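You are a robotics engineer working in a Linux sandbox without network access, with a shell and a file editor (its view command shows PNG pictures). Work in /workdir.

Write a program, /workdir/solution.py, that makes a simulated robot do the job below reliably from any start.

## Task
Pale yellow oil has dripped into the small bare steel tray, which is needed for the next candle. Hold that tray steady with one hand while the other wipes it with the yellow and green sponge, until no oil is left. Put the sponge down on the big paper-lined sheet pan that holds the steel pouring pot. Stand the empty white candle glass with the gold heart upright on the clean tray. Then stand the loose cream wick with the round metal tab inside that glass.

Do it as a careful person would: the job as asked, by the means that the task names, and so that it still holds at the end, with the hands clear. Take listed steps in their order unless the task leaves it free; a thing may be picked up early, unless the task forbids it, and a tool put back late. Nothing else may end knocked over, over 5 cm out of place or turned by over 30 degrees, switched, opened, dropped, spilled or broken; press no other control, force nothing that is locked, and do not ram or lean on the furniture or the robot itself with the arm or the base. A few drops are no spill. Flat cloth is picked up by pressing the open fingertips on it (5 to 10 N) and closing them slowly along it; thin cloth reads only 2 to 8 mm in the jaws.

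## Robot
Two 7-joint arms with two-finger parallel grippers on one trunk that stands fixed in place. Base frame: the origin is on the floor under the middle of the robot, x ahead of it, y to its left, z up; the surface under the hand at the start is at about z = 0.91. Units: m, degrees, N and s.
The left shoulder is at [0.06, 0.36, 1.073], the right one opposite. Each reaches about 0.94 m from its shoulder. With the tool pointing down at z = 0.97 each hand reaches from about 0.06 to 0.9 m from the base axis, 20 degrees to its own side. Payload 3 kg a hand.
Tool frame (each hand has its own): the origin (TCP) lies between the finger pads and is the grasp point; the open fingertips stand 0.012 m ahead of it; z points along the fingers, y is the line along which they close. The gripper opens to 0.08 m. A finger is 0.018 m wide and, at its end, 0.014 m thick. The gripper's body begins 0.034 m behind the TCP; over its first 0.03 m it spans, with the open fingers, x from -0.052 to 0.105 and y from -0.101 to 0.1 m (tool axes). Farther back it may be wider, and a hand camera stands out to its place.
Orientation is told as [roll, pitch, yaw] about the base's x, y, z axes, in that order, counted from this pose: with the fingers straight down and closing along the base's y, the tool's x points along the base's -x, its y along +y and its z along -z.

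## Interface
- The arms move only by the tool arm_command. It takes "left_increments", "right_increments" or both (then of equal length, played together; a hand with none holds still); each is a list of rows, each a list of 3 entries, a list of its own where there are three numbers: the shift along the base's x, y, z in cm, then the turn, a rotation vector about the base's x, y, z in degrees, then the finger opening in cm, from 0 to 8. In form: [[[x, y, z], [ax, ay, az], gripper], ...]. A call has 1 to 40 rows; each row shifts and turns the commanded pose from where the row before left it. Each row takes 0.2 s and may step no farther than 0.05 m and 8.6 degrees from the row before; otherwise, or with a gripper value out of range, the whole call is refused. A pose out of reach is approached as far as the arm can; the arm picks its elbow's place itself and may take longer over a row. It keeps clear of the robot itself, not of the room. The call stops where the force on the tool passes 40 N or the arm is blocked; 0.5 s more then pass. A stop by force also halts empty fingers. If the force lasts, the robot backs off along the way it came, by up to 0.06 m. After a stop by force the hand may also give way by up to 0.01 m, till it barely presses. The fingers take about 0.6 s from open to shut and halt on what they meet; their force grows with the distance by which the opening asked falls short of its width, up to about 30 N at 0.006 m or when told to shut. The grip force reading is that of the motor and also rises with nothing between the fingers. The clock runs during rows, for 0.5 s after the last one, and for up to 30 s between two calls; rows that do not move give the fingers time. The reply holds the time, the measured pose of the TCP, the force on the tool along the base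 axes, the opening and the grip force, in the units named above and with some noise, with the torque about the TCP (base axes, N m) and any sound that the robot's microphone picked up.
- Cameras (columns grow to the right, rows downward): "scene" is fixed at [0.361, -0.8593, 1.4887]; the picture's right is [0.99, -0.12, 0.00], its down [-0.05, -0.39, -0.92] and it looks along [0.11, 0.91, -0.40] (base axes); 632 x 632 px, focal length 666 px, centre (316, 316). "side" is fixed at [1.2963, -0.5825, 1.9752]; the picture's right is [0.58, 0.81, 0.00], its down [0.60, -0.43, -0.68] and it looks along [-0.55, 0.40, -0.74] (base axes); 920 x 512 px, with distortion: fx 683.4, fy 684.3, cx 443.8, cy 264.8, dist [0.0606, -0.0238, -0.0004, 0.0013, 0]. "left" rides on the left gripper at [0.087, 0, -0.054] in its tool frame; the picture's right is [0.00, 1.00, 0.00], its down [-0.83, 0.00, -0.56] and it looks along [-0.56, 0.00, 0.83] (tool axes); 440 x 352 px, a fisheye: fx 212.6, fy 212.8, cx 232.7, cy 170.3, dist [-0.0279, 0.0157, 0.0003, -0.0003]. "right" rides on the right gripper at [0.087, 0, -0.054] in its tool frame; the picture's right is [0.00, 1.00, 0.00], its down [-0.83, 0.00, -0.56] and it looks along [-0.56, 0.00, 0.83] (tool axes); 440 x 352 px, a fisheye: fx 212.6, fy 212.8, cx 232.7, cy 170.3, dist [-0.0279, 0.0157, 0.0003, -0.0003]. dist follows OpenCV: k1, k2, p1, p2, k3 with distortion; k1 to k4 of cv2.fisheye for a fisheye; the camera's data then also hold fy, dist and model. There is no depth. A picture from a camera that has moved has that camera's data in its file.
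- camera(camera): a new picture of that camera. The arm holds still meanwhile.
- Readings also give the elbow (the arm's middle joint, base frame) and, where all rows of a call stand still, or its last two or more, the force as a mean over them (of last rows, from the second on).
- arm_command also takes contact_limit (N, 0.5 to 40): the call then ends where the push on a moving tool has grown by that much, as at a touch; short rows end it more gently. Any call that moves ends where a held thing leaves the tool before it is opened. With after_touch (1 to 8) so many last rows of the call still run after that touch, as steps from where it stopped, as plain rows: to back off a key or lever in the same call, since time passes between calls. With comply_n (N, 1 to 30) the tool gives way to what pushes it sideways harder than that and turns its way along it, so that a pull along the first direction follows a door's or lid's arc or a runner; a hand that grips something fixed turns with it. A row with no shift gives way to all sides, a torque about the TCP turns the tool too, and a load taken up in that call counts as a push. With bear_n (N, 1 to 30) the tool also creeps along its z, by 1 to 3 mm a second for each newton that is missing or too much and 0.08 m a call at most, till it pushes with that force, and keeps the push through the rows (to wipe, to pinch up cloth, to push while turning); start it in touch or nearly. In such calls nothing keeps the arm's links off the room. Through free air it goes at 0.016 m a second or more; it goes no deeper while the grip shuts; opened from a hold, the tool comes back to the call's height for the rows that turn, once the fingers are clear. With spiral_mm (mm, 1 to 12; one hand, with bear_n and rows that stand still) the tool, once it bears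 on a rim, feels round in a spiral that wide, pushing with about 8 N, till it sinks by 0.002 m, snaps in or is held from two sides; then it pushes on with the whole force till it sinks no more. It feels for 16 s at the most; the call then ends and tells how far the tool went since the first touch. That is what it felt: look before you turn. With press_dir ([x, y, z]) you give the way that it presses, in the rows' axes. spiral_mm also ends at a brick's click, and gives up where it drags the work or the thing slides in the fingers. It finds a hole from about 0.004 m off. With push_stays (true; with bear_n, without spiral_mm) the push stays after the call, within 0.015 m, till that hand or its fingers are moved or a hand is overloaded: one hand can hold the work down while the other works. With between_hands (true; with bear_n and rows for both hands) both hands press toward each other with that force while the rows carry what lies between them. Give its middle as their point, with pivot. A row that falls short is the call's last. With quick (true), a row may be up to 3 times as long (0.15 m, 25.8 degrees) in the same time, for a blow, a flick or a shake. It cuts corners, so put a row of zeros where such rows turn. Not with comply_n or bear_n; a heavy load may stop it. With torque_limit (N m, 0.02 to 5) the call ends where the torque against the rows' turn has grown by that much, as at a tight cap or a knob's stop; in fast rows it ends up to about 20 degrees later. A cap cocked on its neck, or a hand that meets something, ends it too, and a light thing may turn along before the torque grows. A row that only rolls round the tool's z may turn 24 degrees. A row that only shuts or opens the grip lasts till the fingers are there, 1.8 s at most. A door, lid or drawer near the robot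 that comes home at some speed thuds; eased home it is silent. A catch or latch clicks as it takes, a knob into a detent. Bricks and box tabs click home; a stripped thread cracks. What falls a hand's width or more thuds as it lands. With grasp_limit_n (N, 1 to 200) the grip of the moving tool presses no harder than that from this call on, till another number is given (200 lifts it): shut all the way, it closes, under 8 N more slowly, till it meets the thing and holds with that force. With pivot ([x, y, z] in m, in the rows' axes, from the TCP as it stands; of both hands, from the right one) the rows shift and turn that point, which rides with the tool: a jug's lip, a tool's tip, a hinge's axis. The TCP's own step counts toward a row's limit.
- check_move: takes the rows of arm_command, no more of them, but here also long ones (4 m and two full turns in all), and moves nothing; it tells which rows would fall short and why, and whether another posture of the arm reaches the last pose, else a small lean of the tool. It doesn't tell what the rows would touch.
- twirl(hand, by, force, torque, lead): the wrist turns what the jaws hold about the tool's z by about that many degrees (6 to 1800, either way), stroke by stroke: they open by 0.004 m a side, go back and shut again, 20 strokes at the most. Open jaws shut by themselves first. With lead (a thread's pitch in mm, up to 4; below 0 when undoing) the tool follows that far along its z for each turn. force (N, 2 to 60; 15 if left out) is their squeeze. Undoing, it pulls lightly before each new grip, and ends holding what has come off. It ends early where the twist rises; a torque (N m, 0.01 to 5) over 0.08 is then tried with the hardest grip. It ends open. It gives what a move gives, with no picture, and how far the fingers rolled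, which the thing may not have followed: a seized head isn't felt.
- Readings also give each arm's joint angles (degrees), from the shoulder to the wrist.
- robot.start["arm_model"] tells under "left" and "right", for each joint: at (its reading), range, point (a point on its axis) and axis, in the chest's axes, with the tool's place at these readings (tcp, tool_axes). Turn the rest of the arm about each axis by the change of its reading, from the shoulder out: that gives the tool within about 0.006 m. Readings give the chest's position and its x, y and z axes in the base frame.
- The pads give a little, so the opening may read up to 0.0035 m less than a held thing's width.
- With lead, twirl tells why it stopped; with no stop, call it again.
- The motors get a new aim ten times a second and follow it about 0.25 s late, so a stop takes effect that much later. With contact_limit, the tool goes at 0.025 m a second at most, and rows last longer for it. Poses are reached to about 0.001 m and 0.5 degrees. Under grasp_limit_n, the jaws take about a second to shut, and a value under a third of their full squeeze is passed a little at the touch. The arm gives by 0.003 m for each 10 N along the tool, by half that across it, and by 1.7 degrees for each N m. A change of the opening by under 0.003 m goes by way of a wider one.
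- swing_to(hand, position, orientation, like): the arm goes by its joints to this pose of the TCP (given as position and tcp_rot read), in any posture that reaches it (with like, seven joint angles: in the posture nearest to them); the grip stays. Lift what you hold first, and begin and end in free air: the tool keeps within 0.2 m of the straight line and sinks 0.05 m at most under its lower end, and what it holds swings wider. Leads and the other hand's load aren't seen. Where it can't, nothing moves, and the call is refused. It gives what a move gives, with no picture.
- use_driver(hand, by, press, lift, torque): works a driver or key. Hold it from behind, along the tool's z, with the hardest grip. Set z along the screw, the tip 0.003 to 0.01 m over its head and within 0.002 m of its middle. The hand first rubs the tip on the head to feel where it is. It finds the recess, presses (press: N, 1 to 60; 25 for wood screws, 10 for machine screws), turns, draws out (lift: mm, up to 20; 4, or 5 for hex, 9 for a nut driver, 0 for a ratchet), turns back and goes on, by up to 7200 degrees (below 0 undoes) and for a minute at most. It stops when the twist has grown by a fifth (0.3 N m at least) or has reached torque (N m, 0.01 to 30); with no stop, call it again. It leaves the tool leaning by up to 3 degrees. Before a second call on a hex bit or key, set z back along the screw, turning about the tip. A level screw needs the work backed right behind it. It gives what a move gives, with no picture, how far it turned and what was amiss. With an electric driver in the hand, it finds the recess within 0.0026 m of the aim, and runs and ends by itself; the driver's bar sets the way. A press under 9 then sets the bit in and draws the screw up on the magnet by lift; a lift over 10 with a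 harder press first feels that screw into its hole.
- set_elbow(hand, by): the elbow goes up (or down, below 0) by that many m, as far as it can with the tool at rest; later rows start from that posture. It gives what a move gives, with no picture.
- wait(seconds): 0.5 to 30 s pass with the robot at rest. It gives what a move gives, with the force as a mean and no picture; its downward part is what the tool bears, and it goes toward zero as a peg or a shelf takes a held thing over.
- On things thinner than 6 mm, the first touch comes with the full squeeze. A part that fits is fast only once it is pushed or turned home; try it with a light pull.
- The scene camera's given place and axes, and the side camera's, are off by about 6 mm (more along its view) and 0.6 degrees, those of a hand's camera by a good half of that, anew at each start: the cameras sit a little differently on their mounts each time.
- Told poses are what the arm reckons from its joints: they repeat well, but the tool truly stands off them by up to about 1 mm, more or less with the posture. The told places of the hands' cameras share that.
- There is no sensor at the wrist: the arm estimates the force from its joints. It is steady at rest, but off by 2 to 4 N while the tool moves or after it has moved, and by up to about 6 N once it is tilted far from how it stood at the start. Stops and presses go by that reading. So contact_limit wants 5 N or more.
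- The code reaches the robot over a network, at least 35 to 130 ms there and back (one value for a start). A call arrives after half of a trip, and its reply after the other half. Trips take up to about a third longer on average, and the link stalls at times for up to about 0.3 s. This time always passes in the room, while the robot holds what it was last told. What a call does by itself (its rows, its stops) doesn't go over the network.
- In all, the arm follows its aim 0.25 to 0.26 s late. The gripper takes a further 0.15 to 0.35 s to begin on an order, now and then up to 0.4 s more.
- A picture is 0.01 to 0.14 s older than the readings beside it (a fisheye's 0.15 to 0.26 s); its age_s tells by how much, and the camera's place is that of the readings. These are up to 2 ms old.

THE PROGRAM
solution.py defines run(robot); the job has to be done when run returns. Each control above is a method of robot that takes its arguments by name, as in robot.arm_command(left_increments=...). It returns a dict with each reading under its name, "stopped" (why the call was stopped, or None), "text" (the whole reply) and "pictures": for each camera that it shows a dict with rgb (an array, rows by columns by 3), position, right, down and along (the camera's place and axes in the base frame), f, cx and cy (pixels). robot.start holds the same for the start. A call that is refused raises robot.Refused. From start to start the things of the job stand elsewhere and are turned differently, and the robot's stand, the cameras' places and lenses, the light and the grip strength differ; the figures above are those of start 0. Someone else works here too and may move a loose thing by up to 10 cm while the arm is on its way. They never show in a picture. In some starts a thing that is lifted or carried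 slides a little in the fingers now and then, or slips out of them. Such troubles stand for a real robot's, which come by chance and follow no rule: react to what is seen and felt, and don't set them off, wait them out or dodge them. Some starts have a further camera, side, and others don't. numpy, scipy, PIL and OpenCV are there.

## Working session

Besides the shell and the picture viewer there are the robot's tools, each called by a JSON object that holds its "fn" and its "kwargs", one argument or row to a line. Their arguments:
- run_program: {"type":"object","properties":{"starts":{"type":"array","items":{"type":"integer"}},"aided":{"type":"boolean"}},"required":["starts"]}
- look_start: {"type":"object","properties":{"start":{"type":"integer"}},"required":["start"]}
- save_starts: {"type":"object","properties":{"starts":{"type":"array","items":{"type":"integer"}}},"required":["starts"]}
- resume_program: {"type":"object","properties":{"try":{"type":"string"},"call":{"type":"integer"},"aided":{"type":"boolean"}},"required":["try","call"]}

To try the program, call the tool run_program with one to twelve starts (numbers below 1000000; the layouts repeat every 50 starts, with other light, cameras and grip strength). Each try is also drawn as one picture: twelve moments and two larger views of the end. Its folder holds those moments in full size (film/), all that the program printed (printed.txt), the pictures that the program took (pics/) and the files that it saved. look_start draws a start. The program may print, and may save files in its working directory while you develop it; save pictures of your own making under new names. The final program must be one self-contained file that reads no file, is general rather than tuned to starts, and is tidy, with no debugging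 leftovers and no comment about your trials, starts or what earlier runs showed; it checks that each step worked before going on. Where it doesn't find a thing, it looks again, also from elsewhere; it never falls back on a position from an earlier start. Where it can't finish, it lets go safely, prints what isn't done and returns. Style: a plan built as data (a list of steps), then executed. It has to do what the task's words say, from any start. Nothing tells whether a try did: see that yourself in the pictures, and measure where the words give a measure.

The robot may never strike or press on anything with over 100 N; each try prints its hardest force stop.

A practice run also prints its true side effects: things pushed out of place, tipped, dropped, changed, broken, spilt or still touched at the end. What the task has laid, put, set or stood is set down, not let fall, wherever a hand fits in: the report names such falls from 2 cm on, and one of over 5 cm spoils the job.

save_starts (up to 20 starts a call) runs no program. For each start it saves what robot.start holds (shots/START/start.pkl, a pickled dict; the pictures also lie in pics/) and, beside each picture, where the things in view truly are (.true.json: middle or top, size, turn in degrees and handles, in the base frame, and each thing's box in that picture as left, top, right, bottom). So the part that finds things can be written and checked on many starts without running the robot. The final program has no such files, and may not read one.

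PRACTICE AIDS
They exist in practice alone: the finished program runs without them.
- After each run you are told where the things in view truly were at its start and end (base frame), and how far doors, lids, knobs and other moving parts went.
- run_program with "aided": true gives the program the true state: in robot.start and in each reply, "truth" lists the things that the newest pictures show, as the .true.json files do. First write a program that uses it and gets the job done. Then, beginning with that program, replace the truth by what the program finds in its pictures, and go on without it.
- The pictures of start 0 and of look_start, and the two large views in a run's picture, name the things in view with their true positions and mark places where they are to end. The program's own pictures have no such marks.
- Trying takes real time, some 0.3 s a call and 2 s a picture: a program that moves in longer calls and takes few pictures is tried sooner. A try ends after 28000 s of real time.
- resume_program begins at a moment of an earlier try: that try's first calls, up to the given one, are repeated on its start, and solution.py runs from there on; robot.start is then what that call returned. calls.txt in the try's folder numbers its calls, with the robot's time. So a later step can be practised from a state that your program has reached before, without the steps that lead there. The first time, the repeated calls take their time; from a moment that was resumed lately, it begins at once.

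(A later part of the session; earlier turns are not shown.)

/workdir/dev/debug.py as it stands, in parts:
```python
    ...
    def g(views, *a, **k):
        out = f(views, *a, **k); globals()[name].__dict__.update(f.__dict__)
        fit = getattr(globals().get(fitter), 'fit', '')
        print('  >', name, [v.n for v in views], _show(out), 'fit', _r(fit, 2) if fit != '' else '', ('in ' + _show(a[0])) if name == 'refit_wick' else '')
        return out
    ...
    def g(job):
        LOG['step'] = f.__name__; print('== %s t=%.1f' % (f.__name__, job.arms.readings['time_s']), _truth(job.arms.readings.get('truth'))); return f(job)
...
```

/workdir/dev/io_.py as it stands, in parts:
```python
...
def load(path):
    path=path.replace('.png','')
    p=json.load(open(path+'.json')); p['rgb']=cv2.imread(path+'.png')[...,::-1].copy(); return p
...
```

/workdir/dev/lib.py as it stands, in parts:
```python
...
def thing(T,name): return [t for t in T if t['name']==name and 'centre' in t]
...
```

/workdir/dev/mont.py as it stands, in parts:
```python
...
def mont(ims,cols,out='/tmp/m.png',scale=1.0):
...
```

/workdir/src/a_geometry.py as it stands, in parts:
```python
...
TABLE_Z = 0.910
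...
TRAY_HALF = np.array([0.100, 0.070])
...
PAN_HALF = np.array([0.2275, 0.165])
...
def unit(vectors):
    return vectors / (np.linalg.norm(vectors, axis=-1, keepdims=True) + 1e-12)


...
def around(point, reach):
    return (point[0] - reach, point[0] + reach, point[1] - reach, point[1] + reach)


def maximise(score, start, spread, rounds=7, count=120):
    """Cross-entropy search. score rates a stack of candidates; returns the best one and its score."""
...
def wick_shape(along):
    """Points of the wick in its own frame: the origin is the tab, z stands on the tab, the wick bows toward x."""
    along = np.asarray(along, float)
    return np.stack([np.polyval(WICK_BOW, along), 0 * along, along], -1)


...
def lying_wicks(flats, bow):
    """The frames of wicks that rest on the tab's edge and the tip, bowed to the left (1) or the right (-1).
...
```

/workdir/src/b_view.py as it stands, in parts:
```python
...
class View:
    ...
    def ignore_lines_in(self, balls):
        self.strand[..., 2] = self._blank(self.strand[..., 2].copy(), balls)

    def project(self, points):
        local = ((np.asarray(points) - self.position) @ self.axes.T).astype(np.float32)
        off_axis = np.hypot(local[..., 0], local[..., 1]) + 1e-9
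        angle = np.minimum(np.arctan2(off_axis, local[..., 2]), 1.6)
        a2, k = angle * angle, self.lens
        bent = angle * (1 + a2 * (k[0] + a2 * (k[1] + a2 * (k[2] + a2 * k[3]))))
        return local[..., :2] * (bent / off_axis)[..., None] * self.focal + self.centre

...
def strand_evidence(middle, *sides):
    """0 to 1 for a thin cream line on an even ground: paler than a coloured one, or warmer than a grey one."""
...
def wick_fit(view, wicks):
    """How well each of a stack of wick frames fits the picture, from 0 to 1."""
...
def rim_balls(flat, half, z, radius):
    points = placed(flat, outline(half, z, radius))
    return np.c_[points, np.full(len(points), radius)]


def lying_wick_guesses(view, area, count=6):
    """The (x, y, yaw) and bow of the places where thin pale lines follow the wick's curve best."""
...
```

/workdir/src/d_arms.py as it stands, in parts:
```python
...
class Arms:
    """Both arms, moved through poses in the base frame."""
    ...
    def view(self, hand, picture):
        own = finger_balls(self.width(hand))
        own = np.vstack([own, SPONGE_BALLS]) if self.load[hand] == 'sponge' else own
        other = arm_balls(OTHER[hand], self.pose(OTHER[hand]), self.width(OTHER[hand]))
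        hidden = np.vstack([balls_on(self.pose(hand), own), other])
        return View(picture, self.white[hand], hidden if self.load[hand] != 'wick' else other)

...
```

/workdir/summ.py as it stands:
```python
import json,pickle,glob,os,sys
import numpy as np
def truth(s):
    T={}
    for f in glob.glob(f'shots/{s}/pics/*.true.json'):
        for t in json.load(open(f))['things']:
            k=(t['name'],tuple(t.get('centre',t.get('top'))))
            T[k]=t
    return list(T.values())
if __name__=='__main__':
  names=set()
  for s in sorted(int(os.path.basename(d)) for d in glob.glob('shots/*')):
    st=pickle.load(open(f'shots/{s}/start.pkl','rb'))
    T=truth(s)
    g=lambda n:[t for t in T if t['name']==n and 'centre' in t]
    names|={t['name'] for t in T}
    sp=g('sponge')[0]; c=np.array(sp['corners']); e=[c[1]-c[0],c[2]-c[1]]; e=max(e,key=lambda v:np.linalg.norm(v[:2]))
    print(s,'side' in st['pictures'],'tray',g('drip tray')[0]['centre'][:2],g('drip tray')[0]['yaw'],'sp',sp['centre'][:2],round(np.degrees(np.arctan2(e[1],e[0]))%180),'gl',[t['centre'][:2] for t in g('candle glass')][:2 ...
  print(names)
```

```bash
cd /workdir; for s in 2 0; do echo "--- $s"; grep -vE '^ +[0-9.]+ [lr] n' runs/013_start$s/printed.txt | cut -c1-210 | head -42; grep -E 'stopped|bear_n' runs/013_start$s/printed.txt | cut -c1-150; done; cat runs/013_start3/calls.txt | head -5
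```

```text
--- 2
== survey t=0.0 sp[0.364, -0.146, 0.926] y0.942 t tr[0.42, 0.08, 0.915] y-90.0 t0 gl[0.716, -0.059, 0.956] y-91.0 t0 wi[0.749, -0.127, 0.918] y-91.0 t93
  > find_pan [0, 1] [0.7342, -0.1261, 89.3728] fit 0.59 
  > find_tray [0, 1] [0.4174, 0.0812, 89.3188] fit 0.77 
  > find_glass [3] [0.7202, -0.0596] fit 0.77 
  > find_lying_wick [3] tab[0.6734, -0.1224, 0.9215] z[1.0, -0.03, -0.05] x[-0.03, -1.0, -0.0] mid[0.7486, -0.129, 0.9176] fit [0.86, 0.66, 0.54, 0.48, 0.47, 0.42] 
  > find_sponge [2, 3, 0, 1] [0.3618, -0.1436, 124.9335] fit 0.85 
  > find_tray [2] [0.417, 0.083, 89.6514] fit 0.82 
  > find_oil [2, 0, 1] 243 pts [-0.031, 0.001] 1.0 fit  
== take_sponge t=2.6 sp[0.364, -0.146, 0.926] y0.942 t tr[0.42, 0.08, 0.915] y-90.0 t0 gl[0.716, -0.059, 0.956] y-91.0 t0 wi[0.749, -0.127, 0.918] y-91.0 t93 gl[0.718, 0.043, 0.956] y-91.0 t0
  > find_sponge [4] [0.367, -0.1469, 124.9832] fit 0.67 
== hold_tray t=12.6 sp[0.365, -0.144, 0.972] y0.99 t tr[0.42, 0.08, 0.915] y-90.0 t0 gl[0.716, -0.059, 0.956] y-91.0 t0 wi[0.749, -0.127, 0.918] y-91.0 t93 gl[0.718, 0.043, 0.956] y-91.0 t0
  > find_tray [5, 6] [0.4227, 0.0841, 89.9575] fit 0.75 
  > find_tray [6] [0.4176, 0.0802, 89.9663] fit 0.8 
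  > find_oil [5, 6] 286 pts [-0.032, 0.005] 1.0 fit  
== wipe_tray t=22.8 sp[0.423, -0.203, 1.026] y1.044 t tr[0.42, 0.08, 0.915] y-90.0 t0 gl[0.716, -0.059, 0.956] y-91.0 t0 wi[0.749, -0.127, 0.918] y-91.0 t93 gl[0.718, 0.043, 0.956] y-91.0 t0
== check_tray_clean t=39.1 sp[0.423, 0.016, 0.98] y0.999 t tr[0.42, 0.08, 0.915] y-90.0 t0 gl[0.716, -0.059, 0.956] y-91.0 t0 wi[0.749, -0.127, 0.918] y-91.0 t93 gl[0.718, 0.043, 0.956] y-91.0 t0
  > find_tray [7, 8] [0.422, 0.0836, 90.0675] fit 0.75 
  > find_tray [8] [0.4171, 0.0795, 89.8035] fit 0.8 
  > find_oil [7, 8] 0 pts  1.0 fit  
== put_sponge_on_pan t=42.8 sp[0.423, -0.203, 1.026] y1.045 t tr[0.42, 0.08, 0.915] y-90.0 t0 gl[0.716, -0.059, 0.956] y-91.0 t0 wi[0.749, -0.127, 0.918] y-91.0 t93 gl[0.718, 0.043, 0.956] y-91.0 t0
== check_sponge_on_pan t=53.3 sp[0.652, -0.189, 0.929] y0.945 t tr[0.42, 0.08, 0.915] y-90.0 t0 gl[0.716, -0.059, 0.956] y-91.0 t0 wi[0.749, -0.127, 0.918] y-91.0 t93 gl[0.718, 0.043, 0.956] y-91.0 t0
  > find_sponge [10] [0.66, -0.1901, -0.0234] fit 0.62 
== take_glass t=53.3 sp[0.652, -0.189, 0.929] y0.945 t tr[0.42, 0.08, 0.915] y-90.0 t0 gl[0.716, -0.059, 0.956] y-91.0 t0 wi[0.749, -0.127, 0.918] y-91.0 t93 gl[0.718, 0.043, 0.956] y-91.0 t0
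  > find_glass [11] [0.7104, -0.0663] fit 0.71 
== stand_glass_on_tray t=61.4 sp[0.652, -0.189, 0.929] y0.945 t tr[0.42, 0.08, 0.915] y-90.0 t0 gl[0.713, -0.067, 0.997] y-83.0 t1 wi[0.749, -0.127, 0.918] y-91.0 t93 gl[0.718, 0.043, 0.956] y-91.0 t0
  > find_tray [12] [0.416, 0.0853, 89.6822] fit 0.69 
== check_glass_on_tray t=71.3 sp[0.652, -0.189, 0.929] y0.945 t tr[0.42, 0.08, 0.915] y-90.0 t0 gl[0.424, 0.085, 0.957] y-57.0 t0 wi[0.749, -0.127, 0.918] y-91.0 t93 gl[0.718, 0.043, 0.956] y-91.0 t0
  > find_glass [13] [0.4288, 0.0846] fit 0.69 
  > find_tray [13] [0.4312, 0.1463, 39.792] fit 0.44 
stand the glass on the tray: the glass doesn't stand on the tray's floor
== take_glass t=71.3 sp[0.652, -0.189, 0.929] y0.945 t tr[0.42, 0.08, 0.915] y-90.0 t0 gl[0.424, 0.085, 0.957] y-57.0 t0 wi[0.749, -0.127, 0.918] y-91.0 t93 gl[0.718, 0.043, 0.956] y-91.0 t0
  > find_glass [14] [0.4284, 0.0847] fit 0.7 
== stand_glass_on_tray t=78.8 sp[0.652, -0.189, 0.929] y0.945 t tr[0.42, 0.08, 0.915] y-90.0 t0 gl[0.431, 0.086, 0.998] y-64.0 t1 wi[0.749, -0.127, 0.918] y-91.0 t93 gl[0.718, 0.043, 0.956] y-91.0 t0
  > find_tray [15] [0.4154, 0.085, 88.8903] fit 0.58 
  > find_tray [16] [0.4162, 0.0854, 89.6152] fit 0.71 
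== check_glass_on_tray t=88.1 sp[0.652, -0.189, 0.929] y0.945 t tr[0.42, 0.08, 0.915] y-90.0 t0 gl[0.418, 0.086, 0.957] y-63.0 t0 wi[0.749, -0.127, 0.918] y-91.0 t93 gl[0.718, 0.043, 0.956] y-91.0 t0
  > find_glass [17] [0.423, 0.0874] fit 0.68 
  > find_tray [17] [0.4247, 0.1435, 48.9156] fit 0.4 
stand the glass on the tray: the glass doesn't stand on the tray's floor
Not done: stand the glass on the tray; stand the wick in the glass; take the hands away
END t 88.1
     21.0 l n7 [0.4232, 0.1605, 0.9285] [-90.0, -18.0, 0.0] e8.5 F [-2.4, -2.1, -0.9] w 0.04 0.1 q [66, -13, -41, 157, 16, 26, -80] ['contact_limit'] 
     22.8 l n0 [0.4234, 0.1604, 0.9284] [-90.0, -18.0, 0.0] e0.2 F [-7.0, 0.2, 13.1] w 0.0403 1.2 q [66, -13, -41, 157, 17, 26, -80] ['bear_n']  
     27.6 r n6 [0.4237, 0.0532, 0.9414] [90.0, -18.0, -0.0] e7.5 F [-0.2, -1.1, 3.1] w 0.0417 5.8 q [28, 7, 19, 135, 22, 26, -62] ['contact_limit'] st
     29.1 r n0 [0.4236, 0.0531, 0.9394] [90.0, -18.0, -0.0] e2.0 F [0.1, -0.4, 4.9] w 0.0419 5.9 q [28, 7, 19, 135, 22, 26, -62] ['bear_n']  
     32.9 r n16 [0.3982, 0.0446, 0.9373] [90.0, -18.0, -0.0] e2.2 F [0.6, 2.5, 4.7] w 0.0419 6.4 q [28, 4, 20, 139, 25, 24, -62] ['bear_n']  
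     37.9 r n22 [0.4224, 0.0523, 0.9366] [90.0, -18.0, 0.0] e1.1 F [-2.8, -0.5, 6.1] w 0.0419 6.4 q [27, 7, 20, 135, 21, 26, -61] ['bear_n']  
     50.3 r n8 [0.6484, -0.1883, 0.9397] [1.0, -18.0, 0.0] e4.7 F [-0.4, -0.2, 4.0] w 0.0417 6.6 q [3, 15, 12, 125, -19, 22, 31] ['contact_limit'] sto
     68.1 r n6 [0.4515, 0.0599, 0.9873] [51.0, -22.0, 1.0] e10.3 F [-0.1, 0.0, -0.2] w 0.0046 37.2 q [12, 4, 34, 135, 0, 18, -4] ['contact_limit'] sto
     85.0 r n6 [0.4447, 0.061, 0.9855] [52.0, -22.0, 0.0] e8.5 F [-0.8, -2.0, -1.2] w 0.0051 36.8 q [12, 3, 34, 136, 0, 18, -4] ['contact_limit'] stop
--- 0
== survey t=0.0 sp[0.394, -0.073, 0.926] y0.942 t tr[0.406, 0.135, 0.915] y9.0 t0 gl[0.716, -0.009, 0.956] y-91.0 t0 wi[0.749, -0.077, 0.918] y-91.0 t93 gl[0.718, 0.093, 0.956] y-91.0 t0
  > find_pan [0, 1] [0.735, -0.074, 89.0529] fit 0.61 
  > find_tray [0, 1] [0.4083, 0.1345, 8.9129] fit 0.76 
  > find_glass [3] [0.7191, -0.0118] fit 0.84 
  > find_lying_wick [3] tab[0.6746, -0.0742, 0.9215] z[1.0, -0.02, -0.05] x[-0.02, -1.0, -0.0] mid[0.75, -0.0795, 0.9176] fit [0.85, 0.62, 0.55, 0.54, 0.46, 0.41] 
  > find_sponge [2, 3, 0, 1] [0.394, -0.0713, 142.0711] fit 0.76 
  > find_tray [2] [0.4055, 0.1368, 9.0337] fit 0.79 
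  > find_oil [2, 0, 1] 272 pts [0.032, -0.004] 1.0 fit  
== take_sponge t=2.6 sp[0.394, -0.073, 0.926] y0.942 t tr[0.406, 0.135, 0.915] y9.0 t0 gl[0.716, -0.009, 0.956] y-91.0 t0 wi[0.749, -0.077, 0.918] y-91.0 t93 gl[0.718, 0.093, 0.956] y-91.0 t0
  > find_sponge [4] [0.3917, -0.069, 141.092] fit 0.82 
== hold_tray t=14.2 sp[0.394, -0.071, 0.973] y0.991 t tr[0.406, 0.135, 0.915] y9.0 t0 gl[0.716, -0.009, 0.956] y-91.0 t0 wi[0.749, -0.077, 0.918] y-91.0 t93 gl[0.718, 0.093, 0.956] y-91.0 t0
  > find_tray [5, 6] [0.4069, 0.1395, 9.1975] fit 0.78 
  > find_tray [6] [0.4073, 0.1391, 9.588] fit 0.77 
  > find_oil [5, 6] 266 pts [0.032, -0.006] 1.0 fit  
== wipe_tray t=24.3 sp[0.424, -0.15, 1.026] y1.045 t tr[0.406, 0.135, 0.915] y9.0 t0 gl[0.716, -0.009, 0.956] y-91.0 t0 wi[0.749, -0.077, 0.918] y-91.0 t93 gl[0.718, 0.093, 0.956] y-91.0 t0
== check_tray_clean t=41.7 sp[0.48, 0.149, 0.981] y0.999 t tr[0.406, 0.135, 0.915] y9.0 t0 gl[0.716, -0.009, 0.956] y-91.0 t0 wi[0.749, -0.077, 0.918] y-91.0 t93 gl[0.718, 0.093, 0.956] y-91.0 t0
  > find_tray [7, 8] [0.4067, 0.1391, 9.3243] fit 0.76 
  > find_tray [8] [0.4066, 0.1389, 9.2036] fit 0.75 
  > find_oil [7, 8] 0 pts  0.99 fit  
== put_sponge_on_pan t=45.9 sp[0.424, -0.149, 1.027] y1.045 t tr[0.406, 0.135, 0.915] y9.0 t0 gl[0.716, -0.009, 0.956] y-91.0 t0 wi[0.749, -0.077, 0.918] y-91.0 t93 gl[0.718, 0.093, 0.956] y-91.0 t0
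== check_sponge_on_pan t=59.2 sp[0.645, -0.144, 0.929] y0.945 t tr[0.406, 0.135, 0.915] y9.0 t0 gl[0.716, -0.009, 0.956] y-91.0 t0 wi[0.749, -0.077, 0.918] y-91.0 t93 gl[0.718, 0.093, 0.956] y-91.0 t0
  > find_sponge [10] [0.6445, -0.1476, 177.4209] fit 0.77 
== take_glass t=59.2 sp[0.645, -0.144, 0.929] y0.945 t tr[0.406, 0.135, 0.915] y9.0 t0 gl[0.716, -0.009, 0.956] y-91.0 t0 wi[0.749, -0.077, 0.918] y-91.0 t93 gl[0.718, 0.093, 0.956] y-91.0 t0
  > find_glass [11] [0.7208, -0.0114] fit 0.78 
== stand_glass_on_tray t=67.9 sp[0.645, -0.144, 0.929] y0.945 t tr[0.406, 0.135, 0.915] y9.0 t0 gl[0.722, -0.012, 0.999] y-98.0 t1 wi[0.749, -0.077, 0.918] y-91.0 t93 gl[0.718, 0.093, 0.956] y-91.0 t0
  > find_tray [12] [0.4071, 0.1397, 8.5157] fit 0.64 
== check_glass_on_tray t=78.2 sp[0.645, -0.144, 0.929] y0.945 t tr[0.406, 0.135, 0.915] y9.0 t0 gl[0.412, 0.145, 0.957] y-74.0 t0 wi[0.749, -0.077, 0.918] y-91.0 t93 gl[0.718, 0.093, 0.956] y-91.0 t0
  > find_glass [13] [0.4134, 0.1479] fit 0.76 
  > find_tray [13] [0.4417, 0.1694, 95.8768] fit 0.55 
stand the glass on the tray: the glass doesn't stand on the tray's floor
== take_glass t=78.2 sp[0.645, -0.144, 0.929] y0.945 t tr[0.406, 0.135, 0.915] y9.0 t0 gl[0.412, 0.145, 0.957] y-74.0 t0 wi[0.749, -0.077, 0.918] y-91.0 t93 gl[0.718, 0.093, 0.956] y-91.0 t0
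  > find_glass [14] [0.4107, 0.1488] fit 0.72 
== stand_glass_on_tray t=86.1 sp[0.645, -0.144, 0.929] y0.945 t tr[0.406, 0.135, 0.915] y9.0 t0 gl[0.413, 0.15, 0.998] y-81.0 t1 wi[0.749, -0.077, 0.918] y-91.0 t93 gl[0.718, 0.093, 0.956] y-91.0 t0
  > find_tray [15] [0.4066, 0.1397, 8.9352] fit 0.63 
  > find_tray [16] [0.4069, 0.1395, 8.3542] fit 0.64 
== check_glass_on_tray t=95.5 sp[0.645, -0.144, 0.929] y0.945 t tr[0.406, 0.135, 0.915] y9.0 t0 gl[0.409, 0.141, 0.957] y-81.0 t0 wi[0.749, -0.077, 0.918] y-91.0 t93 gl[0.718, 0.093, 0.956] y-91.0 t0
  > find_glass [17] [0.4101, 0.1448] fit 0.73 
  > find_tray [17] [0.4403, 0.1696, 98.2091] fit 0.58 
stand the glass on the tray: the glass doesn't stand on the tray's floor
Not done: stand the glass on the tray; stand the wick in the glass; take the hands away
END t 95.5
     22.4 l n7 [0.332, 0.1268, 0.9285] [9.0, -18.0, 0.0] e8.5 F [-1.6, -0.4, 1.8] w 0.04 0.3 q [5, -28, 47, 169, 13, 22, 48] ['contact_limit'] stopped
     24.3 l n0 [0.3321, 0.1266, 0.9283] [9.0, -18.0, 0.0] e0.3 F [-2.6, 0.8, 12.6] w 0.0396 0.1 q [5, -28, 47, 169, 13, 21, 48] ['bear_n']  
     29.7 r n6 [0.438, 0.145, 0.9401] [189.0, -18.0, -0.0] e6.3 F [-3.1, -0.3, 0.5] w 0.0414 6.8 q [38, 30, 13, 94, 5, 69, -140] ['contact_limit'] sto
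     31.3 r n0 [0.4381, 0.1449, 0.9368] [189.0, -18.0, -0.0] e3.3 F [-3.1, 0.2, 4.4] w 0.0416 7.4 q [38, 30, 13, 94, 5, 69, -140] ['bear_n']  
     35.2 r n16 [0.4248, 0.1664, 0.9338] [189.0, -18.0, -0.0] e3.6 F [0.2, -0.1, 6.4] w 0.0416 7.4 q [39, 32, 15, 92, 4, 68, -138] ['bear_n']  
     40.2 r n22 [0.4331, 0.146, 0.9337] [189.0, -18.0, -0.0] e4.1 F [-3.4, 0.5, 6.7] w 0.0416 7.2 q [36, 30, 16, 95, 3, 68, -139] ['bear_n']  
     56.1 r n8 [0.6493, -0.1441, 0.9388] [-1.0, -18.0, -0.0] e3.9 F [-2.5, -0.7, 1.3] w 0.0414 6.5 q [13, 17, 6, 121, -20, 25, 38] ['contact_limit'] s
     74.7 r n6 [0.4386, 0.118, 0.9941] [55.0, -22.0, -0.0] e17.1 F [-0.7, 1.5, -5.6] w 0.0038 30.3 q [21, 9, 29, 128, -7, 21, 0] ['contact_limit'] sto
     92.2 r n6 [0.4384, 0.1179, 0.9863] [55.0, -22.0, 0.0] e9.3 F [-1.8, 1.2, -2.1] w 0.0049 30.1 q [21, 10, 29, 128, -7, 20, 1] ['contact_limit'] sto
1 2.8 s arm_command
2 2.9 s camera
3 3.1 s camera
4 7.2 s arm_command
5 7.3 s camera
```

View /workdir/runs/013_start3/film.png

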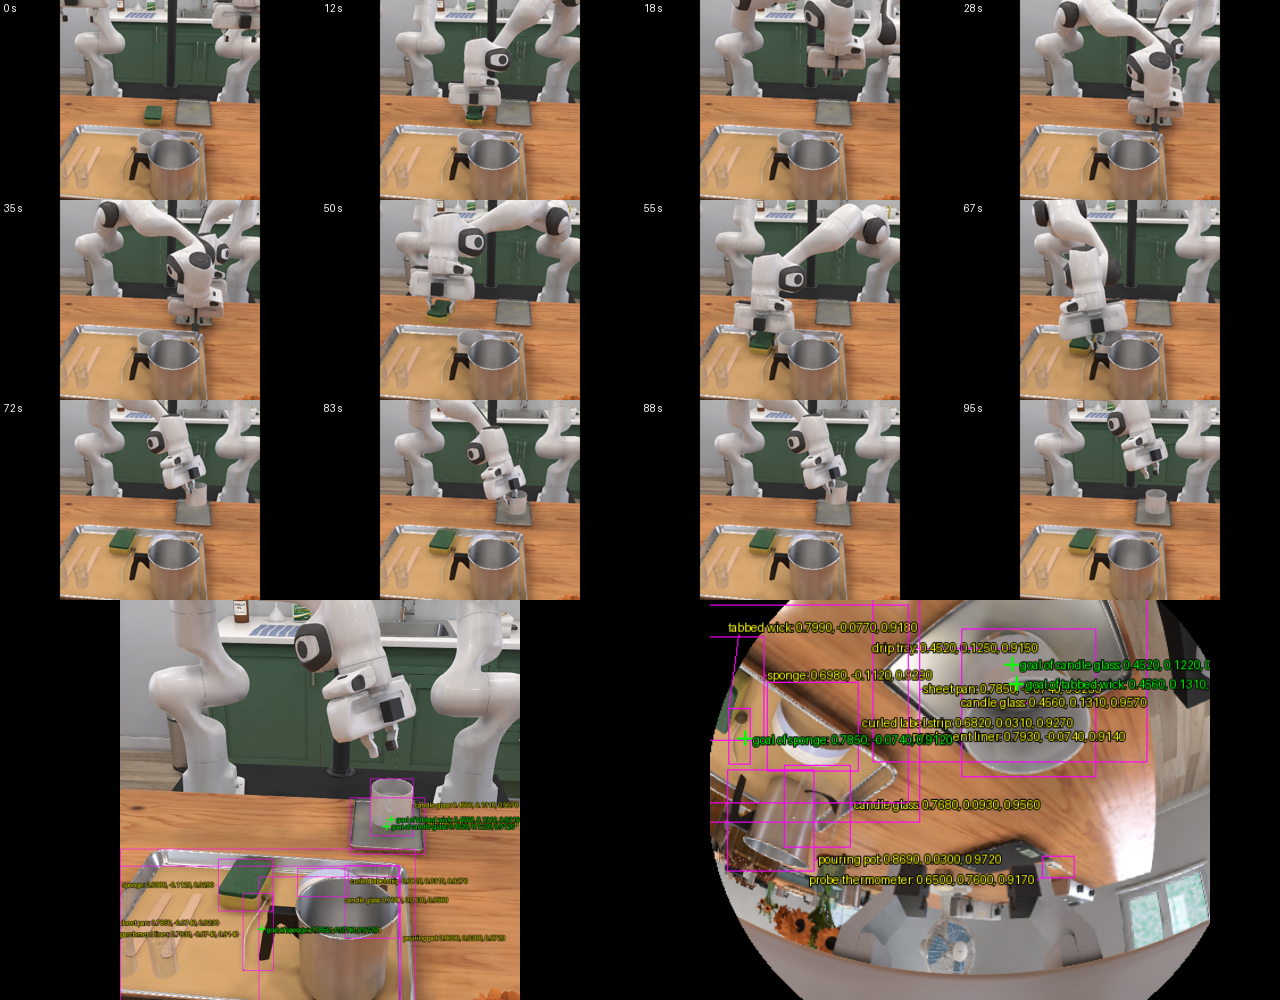

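```bash
cd /workdir; cat >> dev/lib.py <<'EOF'
def looks(run):
    L=pickle.load(open(f'/workdir/runs/{run}/looks.pkl','rb'))
    for l in L:
        l['pic']['rgb']=cv2.imdecode(l['pic']['png'],1)
    return L
class FakeRobot:
    pass
def arms_of(l):
    a=Arms.__new__(Arms); a.readings=l['readings']; a.white=l['white']; a.load=l['load']; a.opening=l['opening']; return a
def lview(l):
    v=arms_of(l).view(l['hand'],l['pic']); v.rgb=l['pic']['rgb']; return v
def ltruth(l,name):
    return thing(l['pic'].get('truth') or l['readings'].get('truth') or [],name)
EOF
python - <<'EOF'
import sys; sys.path.insert(0,'/workdir/dev')
from lib import *
for s in (0,2,3):
    L=looks(f'013_start{s}')
    for i,l in enumerate(L):
        if 'glass' in l['step']:
            print(s,i,l['step'],l['hand'],l['readings']['right_position'],l['readings']['right_grip_width'],[(g['centre'],g['tilt']) for g in ltruth(l,'candle glass')][:1])
print(L[3]['pic'].keys())
EOF
grep -A12 '== stand_glass_on_tray t=67' runs/013_start0/printed.txt | cut -c1-200
```

```text
0 11 take_glass right [0.7376, -0.0452, 1.0739] 0.0344 [([0.716, -0.009, 0.956], 0)]
0 12 stand_glass_on_tray left [0.4377, 0.1178, 1.0271] 0.0038 [([0.41, 0.144, 0.995], 7)]
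0 13 check_glass_on_tray right [0.4367, 0.1173, 1.0949] 0.0337 [([0.412, 0.145, 0.957], 0)]
0 14 take_glass right [0.4448, 0.126, 1.0743] 0.0337 [([0.412, 0.145, 0.957], 0)]
0 15 stand_glass_on_tray left [0.473, 0.1473, 1.027] 0.0049 [([0.444, 0.171, 0.998], 1)]
0 16 stand_glass_on_tray left [0.4376, 0.1181, 1.0265] 0.0049 [([0.408, 0.142, 0.998], 1)]
0 17 check_glass_on_tray right [0.4371, 0.1184, 1.0945] 0.0338 [([0.409, 0.141, 0.957], 0)]
2 11 take_glass right [0.7368, -0.0946, 1.0751] 0.0337 [([0.716, -0.059, 0.956], 0)]
2 12 stand_glass_on_tray left [0.4521, 0.059, 1.0266] 0.0046 [([0.425, 0.084, 0.997], 1)]
2 13 check_glass_on_tray right [0.4507, 0.0597, 1.0948] 0.0335 [([0.424, 0.085, 0.957], 0)]
2 14 take_glass right [0.4587, 0.06, 1.0754] 0.0335 [([0.424, 0.085, 0.957], 0)]
2 15 stand_glass_on_tray left [0.4622, 0.1238, 1.0269] 0.0051 [([0.433, 0.147, 0.999], 1)]
2 16 stand_glass_on_tray left [0.4453, 0.0607, 1.0268] 0.0051 [([0.418, 0.086, 0.999], 1)]
2 17 check_glass_on_tray right [0.4448, 0.0611, 1.0955] 0.0341 [([0.418, 0.086, 0.957], 0)]
3 11 take_glass right [0.7816, -0.0452, 1.0754] 0.034 [([0.766, -0.009, 0.956], 0)]
3 12 stand_glass_on_tray left [0.4836, 0.1053, 1.0269] 0.0041 [([0.459, 0.132, 0.991], 8)]
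3 13 check_glass_on_tray right [0.4836, 0.1043, 1.0944] 0.0343 [([0.462, 0.132, 0.957], 0)]
3 14 take_glass right [0.4865, 0.1082, 1.0753] 0.0343 [([0.462, 0.132, 0.957], 0)]
3 15 stand_glass_on_tray left [0.5181, 0.1231, 1.0266] 0.0041 [([0.491, 0.148, 0.998], 1)]
3 16 stand_glass_on_tray left [0.4823, 0.1072, 1.027] 0.0041 [([0.455, 0.131, 0.999], 1)]
3 17 check_glass_on_tray right [0.4818, 0.1073, 1.0944] 0.0343 [([0.456, 0.131, 0.957], 0)]
dict_keys(['position', 'right', 'down', 'along', 'f', 'cx', 'cy', 'fy', 'dist', 'model', 'age_s', 'png', 'rgb'])
== stand_glass_on_tray t=67.9 sp[0.645, -0.144, 0.929] y0.945 t tr[0.406, 0.135, 0.915] y9.0 t0 gl[0.722, -0.012, 0.999] y-98.0 t1 wi[0.749, -0.077, 0.918] y-91.0 t93 gl[0.718, 0.093, 0.956] y-91.0 t0
     71.9 r n16 [0.4377, 0.1178, 1.0271] [55.0, -22.0, 0.0] e0.5 F [0.1, -0.6, -4.5] w 0.0038 29.8 q [20, 5, 31, 126, -2, 26, -1]   
  > find_tray [12] [0.4071, 0.1397, 8.5157] fit 0.64 
     73.2 r n2 [0.4374, 0.1181, 0.9988] [55.0, -22.0, 0.0] e0.9 F [-0.4, 0.9, -4.4] w 0.0038 30.2 q [21, 8, 29, 128, -6, 22, 1]   
     74.7 r n6 [0.4386, 0.118, 0.9941] [55.0, -22.0, -0.0] e17.1 F [-0.7, 1.5, -5.6] w 0.0038 30.3 q [21, 9, 29, 128, -7, 21, 0] ['contact_limit'] stopped in row 4 (right hand): the force on the tool 
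     76.1 r n0 [0.4387, 0.118, 0.9942] [55.0, -22.0, 0.0] e0.1 F [-0.3, 2.2, -3.0] w 0.0337 0.1 q [21, 9, 29, 128, -7, 21, 0]   
     78.2 r n6 [0.4367, 0.1173, 1.0949] [56.0, -22.0, -0.0] e1.2 F [-1.5, 0.1, -4.1] w 0.0337 0.0 q [20, 0, 31, 122, 2, 35, -5]   
== check_glass_on_tray t=78.2 sp[0.645, -0.144, 0.929] y0.945 t tr[0.406, 0.135, 0.915] y9.0 t0 gl[0.412, 0.145, 0.957] y-74.0 t0 wi[0.749, -0.077, 0.918] y-91.0 t93 gl[0.718, 0.093, 0.956] y-91.0 t0
  > find_glass [13] [0.4134, 0.1479] fit 0.76 
  > find_tray [13] [0.4417, 0.1694, 95.8768] fit 0.55 
stand the glass on the tray: the glass doesn't stand on the tray's floor
== take_glass t=78.2 sp[0.645, -0.144, 0.929] y0.945 t tr[0.406, 0.135, 0.915] y9.0 t0 gl[0.412, 0.145, 0.957] y-74.0 t0 wi[0.749, -0.077, 0.918] y-91.0 t93 gl[0.718, 0.093, 0.956] y-91.0 t0
     79.5 r n1 [0.4448, 0.126, 1.0743] [55.0, -22.0, 0.0] e0.8 F [-1.4, -0.9, -0.5] w 0.0337 0.0 q [20, 3, 31, 121, 0, 33, -3]   
```

```bash
cd /workdir; python - <<'EOF'
import sys; sys.path.insert(0,'/workdir/dev')
from lib import *
ims=[]
for s in (3,0):
    L=looks(f'013_start{s}')
    for i in (3,11,12):
        ims.append(L[i]['pic']['rgb'][...,::-1])
mont(ims,3,scale=1.25)
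EOF
```

```text
(no output)
```

View /tmp/m.png

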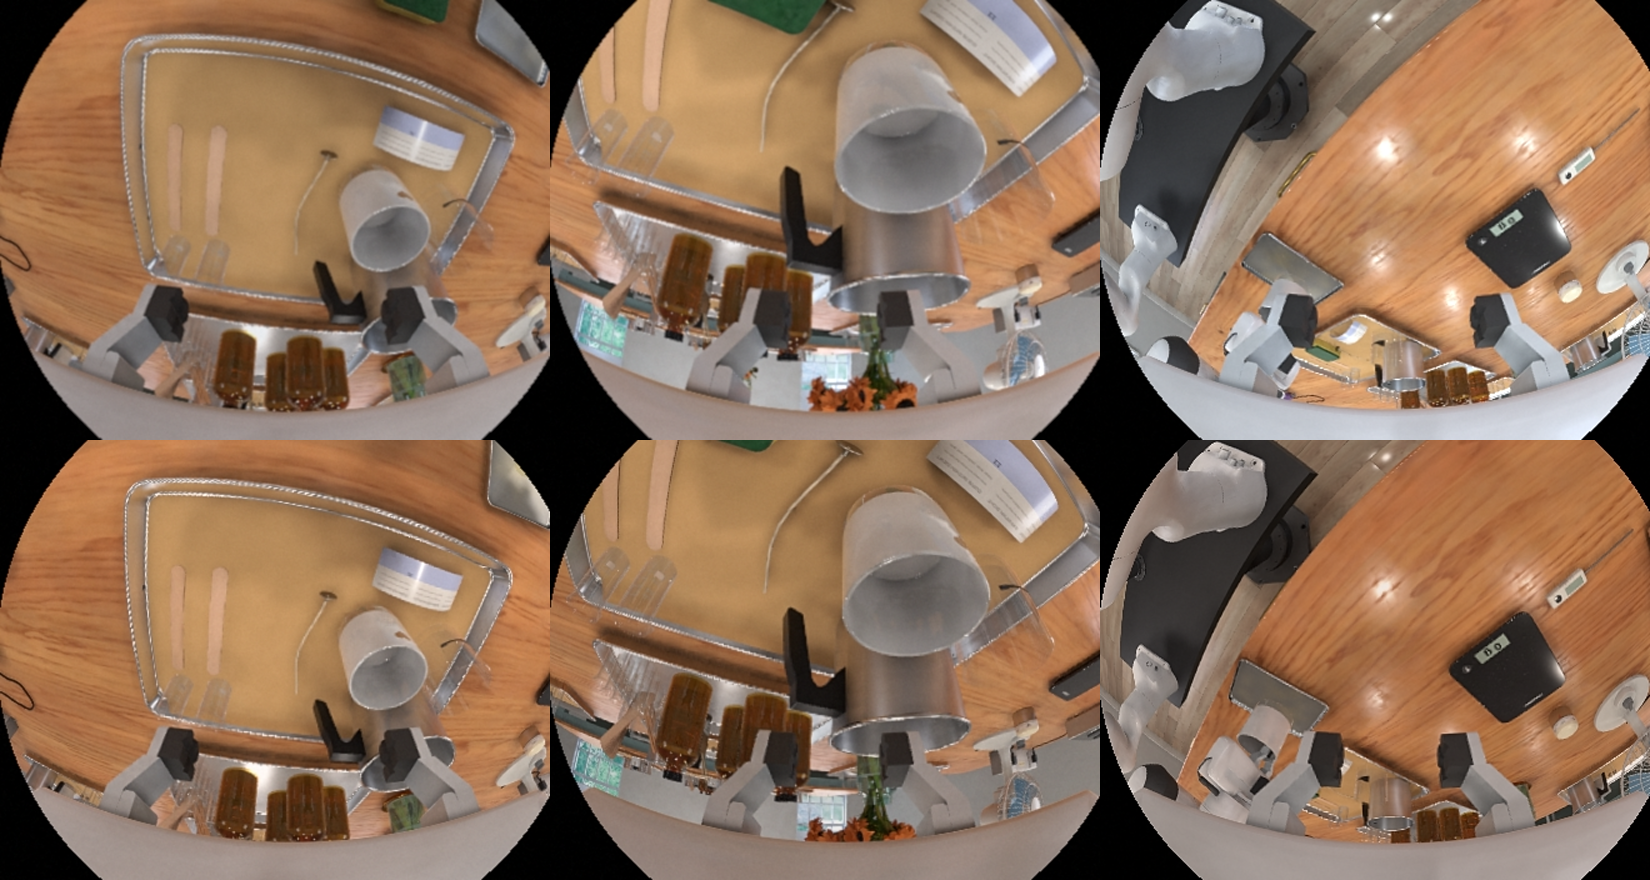

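```bash
cd /workdir; cat dev/t4.py | head -30; python - <<'EOF'
import sys; sys.path.insert(0,'/workdir/dev')
from lib import *
np.set_printoptions(precision=2,suppress=True,linewidth=200)
for s in (3,0,2):
    l=looks(f'013_start{s}')[3]; v=lview(l); t=ltruth(l,'tabbed wick')[0]
    flat=np.array([t['centre'][0],t['centre'][1]+0.002,-1.])
    flat,fit=maximise(lambda f: wick_fit(v,lying_wicks(f,-1)),flat,[0.003,0.003,2],5,80)
    W=lying_wicks(flat[None],-1); print(s,flat,fit,[(g[0],g[1]) for g in lying_wick_guesses(v,around(l['job']['pan'],0.26))][:2])
    pts=W.position[:,None]+np.einsum('nij,mj->nmi',W.axes,wick_shape(np.linspace(0.01,0.146,26)))
    line=v.project(pts); d=np.linalg.norm(pts-v.position,axis=-1,keepdims=True)
    aside=unit(np.gradient(line,axis=1))[...,::-1]*[1,-1]*(0.0014*v.focal[0]/d+1.8)
    R=[cv2.remap(v.strand,(line+k*aside).astype(np.float32),None,cv2.INTER_LINEAR)[0] for k in (0,-1,1,-1.8,1.8)]
    print(' mid ',R[0][:,0]); print(' rise',R[0][:,0]-np.max(R[1:],0)[:,0]); print(' rng ',np.ptp(R[1:],axis=0)[:,0]); print(' ev  ',strand_evidence(*R))
    print(' noise',np.std(v.logs[100:130,190:220,2]-cv2.GaussianBlur(v.logs[...,2],(0,0),3)[100:130,190:220]))
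EOF
```

```text
from lib import *
import kin
print(kin.M['right']['range'],kin.M['left']['range'])
def lying(tab,yaw,side):
    z=unit(heading(yaw)-math.tan(math.radians(3))*UP); x=side*heading(yaw+90); return np.c_[x,np.cross(z,x),z]
bow=lambda s:np.array([np.polyval(WICK_BOW,s),0,s]); tan=lambda s:unit(bow(s+.004)-bow(s-.004))
print([ (s,round(math.degrees(math.atan2(tan(s)[0],tan(s)[2])),1)) for s in(.01,.03,.042,.05,.125,.135)])
for side in(-1,1):
  W=lying(0,0,side); o=np.array([0,0,.9225]); g=Pose(at_height(o+W@bow(.042),.928),bearing(W@tan(.042)),-12)
  Wt,ot=g.axes.T@W,g.axes.T@(o-g.position)
  for H in([.48,-.17,1.04],[.48,-.08,1.06],[.48,-.02,1.07]):
    for pit in(-35,-45):
      for az in(70,90):
        ys=np.arange(20,150); y=ys[np.argmin([abs(bearing(Pose(H,y,pit).axes@Wt@tan(.135))-az) for y in ys])]
        r=Pose(H,y,pit); W2=r.axes@Wt; p=r.position+r.axes@ot+W2@bow(.135); z=-W2@tan(.135); x=W2[:,1]*(1 if W2[2,1]<0 else -1)
        l=Pose.from_axes(p,np.c_[x,np.cross(z,x),z],-90)
        qr,er=kin.ik('right',r.position,r.axes); ql,el=kin.ik('left',l.position,l.axes); qb,eb=kin.ik('left',l.backed(.06).position,l.axes)
        print(side,H,pit,az,y,'R',qr.round(),round(er,1),'L',l.angles.round(),ql.round(),round(el,1),qb[[3,5]].round(),'gap %.3f'%gap_between(arm_balls('right',r,0),arm_balls('left',l,.04)))
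for p in([.745,-.19,.94],[.745,-.14,.94],[.695,-.19,.94],[.695,-.14,.94]):
  for y in(0,-15,-30):
    out=[]
    for e in(0,5,10):
      P=Pose(p,y,-18); d=unit(at_height(SHOULDER['left']-p,0)); P=Pose.from_axes(p,turned(e*np.cross(UP,d))@P.axes,y)
      out.append('%.3f/%.1f'%(spare_reach('left',P),kin.ik('left',P.position,P.axes)[1]))
    print(p,y,out)
3 [ 0.79 -0.08 -1.74] 0.6955946683883667 [(array([ 0.62, -0.16, 96.  ]), -1), (array([  0.62,  -0.11, 260.  ]), 1)]
 mid  [-0.39 -0.44 -0.46 -0.38 -0.39 -0.43 -0.35 -0.36 -0.37 -0.3  -0.38 -0.37 -0.41 -0.45 -0.37 -0.38 -0.43 -0.46 -0.52 -0.53 -0.53 -0.49 -0.47 -0.45 -0.43 -0.42]
 rise [0.26 0.21 0.15 0.24 0.22 0.17 0.23 0.23 0.21 0.25 0.18 0.18 0.11 0.07 0.18 0.15 0.13 0.12 0.05 0.04 0.03 0.07 0.1  0.11 0.13 0.15]
 rng  [0.08 0.07 0.07 0.04 0.04 0.04 0.05 0.06 0.08 0.1  0.08 0.09 0.12 0.12 0.11 0.13 0.12 0.12 0.11 0.13 0.15 0.13 0.12 0.12 0.1  0.07]
 ev   [0.93 0.85 0.7  0.91 0.89 0.78 0.9  0.89 0.85 0.91 0.79 0.77 0.48 0.28 0.76 0.66 0.58 0.52 0.17 0.01 0.   0.27 0.4  0.51 0.6  0.7 ]
 noise 0.006934087
0 [ 0.75 -0.08 -1.07] 0.855198860168457 [(array([  0.75,  -0.07, 356.  ]), -1), (array([  0.77,  -0.08, 176.  ]), 1)]
 mid  [-0.23 -0.28 -0.18 -0.16 -0.13 -0.22 -0.13 -0.15 -0.16 -0.14 -0.12 -0.2  -0.26 -0.25 -0.19 -0.2  -0.21 -0.22 -0.24 -0.25 -0.24 -0.24 -0.24 -0.22 -0.21 -0.19]
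 rise [0.3  0.24 0.26 0.3  0.32 0.22 0.3  0.27 0.26 0.28 0.3  0.21 0.15 0.13 0.22 0.17 0.19 0.18 0.16 0.16 0.15 0.15 0.16 0.19 0.2  0.21]
 rng  [0.06 0.06 0.08 0.05 0.04 0.05 0.04 0.04 0.08 0.07 0.08 0.08 0.08 0.13 0.11 0.16 0.14 0.14 0.12 0.11 0.11 0.09 0.1  0.07 0.06 0.05]
 ev   [0.95 0.9  0.92 0.96 0.97 0.88 0.96 0.94 0.92 0.94 0.95 0.85 0.69 0.59 0.85 0.71 0.78 0.73 0.7  0.7  0.69 0.7  0.7  0.81 0.84 0.87]
 noise 0.008483849
2 [ 0.75 -0.12 -1.9 ] 0.857085108757019 [(array([  0.74,  -0.12, 356.  ]), -1), (array([  0.76,  -0.13, 176.  ]), 1)]
 mid  [-0.31 -0.39 -0.35 -0.3  -0.33 -0.27 -0.25 -0.27 -0.28 -0.35 -0.29 -0.24 -0.32 -0.34 -0.32 -0.31 -0.4  -0.37 -0.34 -0.31 -0.32 -0.32 -0.32 -0.3  -0.34 -0.29]
 rise [0.31 0.25 0.27 0.27 0.26 0.3  0.32 0.32 0.29 0.19 0.23 0.28 0.18 0.16 0.23 0.22 0.12 0.13 0.18 0.23 0.2  0.21 0.19 0.18 0.17 0.2 ]
 rng  [0.09 0.07 0.06 0.08 0.05 0.07 0.06 0.06 0.07 0.09 0.14 0.08 0.16 0.14 0.08 0.09 0.13 0.17 0.14 0.12 0.14 0.13 0.16 0.13 0.11 0.09]
 ev   [0.96 0.91 0.93 0.93 0.93 0.95 0.97 0.97 0.95 0.82 0.86 0.94 0.73 0.67 0.88 0.87 0.51 0.51 0.74 0.86 0.79 0.83 0.76 0.76 0.73 0.83]
 noise 0.014251035
```

```bash
cd /workdir; python - <<'EOF'
import sys; sys.path.insert(0,'/workdir/dev')
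from lib import *
np.set_printoptions(precision=3,suppress=True,linewidth=200)
for s in (3,0):
    l=looks(f'013_start{s}')[3]; v=lview(l); t=ltruth(l,'tabbed wick')[0]; J=l['job']
    rims=np.vstack([rim_balls(J['pan'], PAN_HALF - 0.011, TABLE_Z + 0.017, 0.02),rim_balls(J['tray'], TRAY_HALF - 0.004, TABLE_Z + 0.008, 0.008)])
    v.ignore_lines_in(rims); t0=time.time()
    G=lying_wick_guesses(v,around(J['pan'],0.26)); print(time.time()-t0)
    for flat,bow in G:
        f2,fit=maximise(lambda f: wick_fit(v,lying_wicks(f,bow)),flat,[0.003,0.003,2],5,80)
        f3,fit3=maximise(lambda f: wick_fit(v,lying_wicks(f,bow)),flat,[0.006,0.006,3],7,200)
        print(flat,bow,f2,round(fit,2),f3,round(fit3,2))
EOF
```

```text
0.11069512367248535
[  0.783  -0.076 356.   ] -1 [  0.79   -0.076 357.179] 0.54 [  0.794  -0.076 358.278] 0.7
[  0.806  -0.076 176.   ] 1 [  0.803  -0.076 173.639] 0.38 [  0.814  -0.077 176.315] 0.39
[  0.776  -0.073 164.   ] 1 [  0.778  -0.074 160.58 ] 0.34 [  0.783  -0.075 162.357] 0.35
[  0.761  -0.068 344.   ] -1 [  0.76   -0.068 344.232] 0.35 [  0.751  -0.064 340.263] 0.4
[  0.743  -0.093 176.   ] -1 [  0.733  -0.091 175.13 ] 0.39 [  0.738  -0.092 174.069] 0.4
[  0.751  -0.066 156.   ] 1 [  0.748  -0.065 152.664] 0.39 [  0.743  -0.063 151.74 ] 0.4
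0.09278678894042969
[  0.745  -0.074 356.   ] -1 [  0.749  -0.075 359.014] 0.85 [  0.749  -0.076 358.917] 0.86
[  0.765  -0.076 176.   ] 1 [  0.768  -0.076 176.324] 0.55 [  0.768  -0.076 176.315] 0.55
[  0.733  -0.074 164.   ] 1 [  0.737  -0.074 162.787] 0.41 [  0.742  -0.075 164.533] 0.41
[  0.785  -0.074 184.   ] 1 [  0.774  -0.076 178.569] 0.54 [  0.773  -0.076 178.018] 0.55
[ 0.765 -0.076  4.   ] -1 [ 0.756 -0.076  1.2  ] 0.62 [ 0.749 -0.076 -1.104] 0.86
[  0.713  -0.066 344.   ] -1 [  0.708  -0.064 341.065] 0.46 [  0.708  -0.064 341.053] 0.46
```

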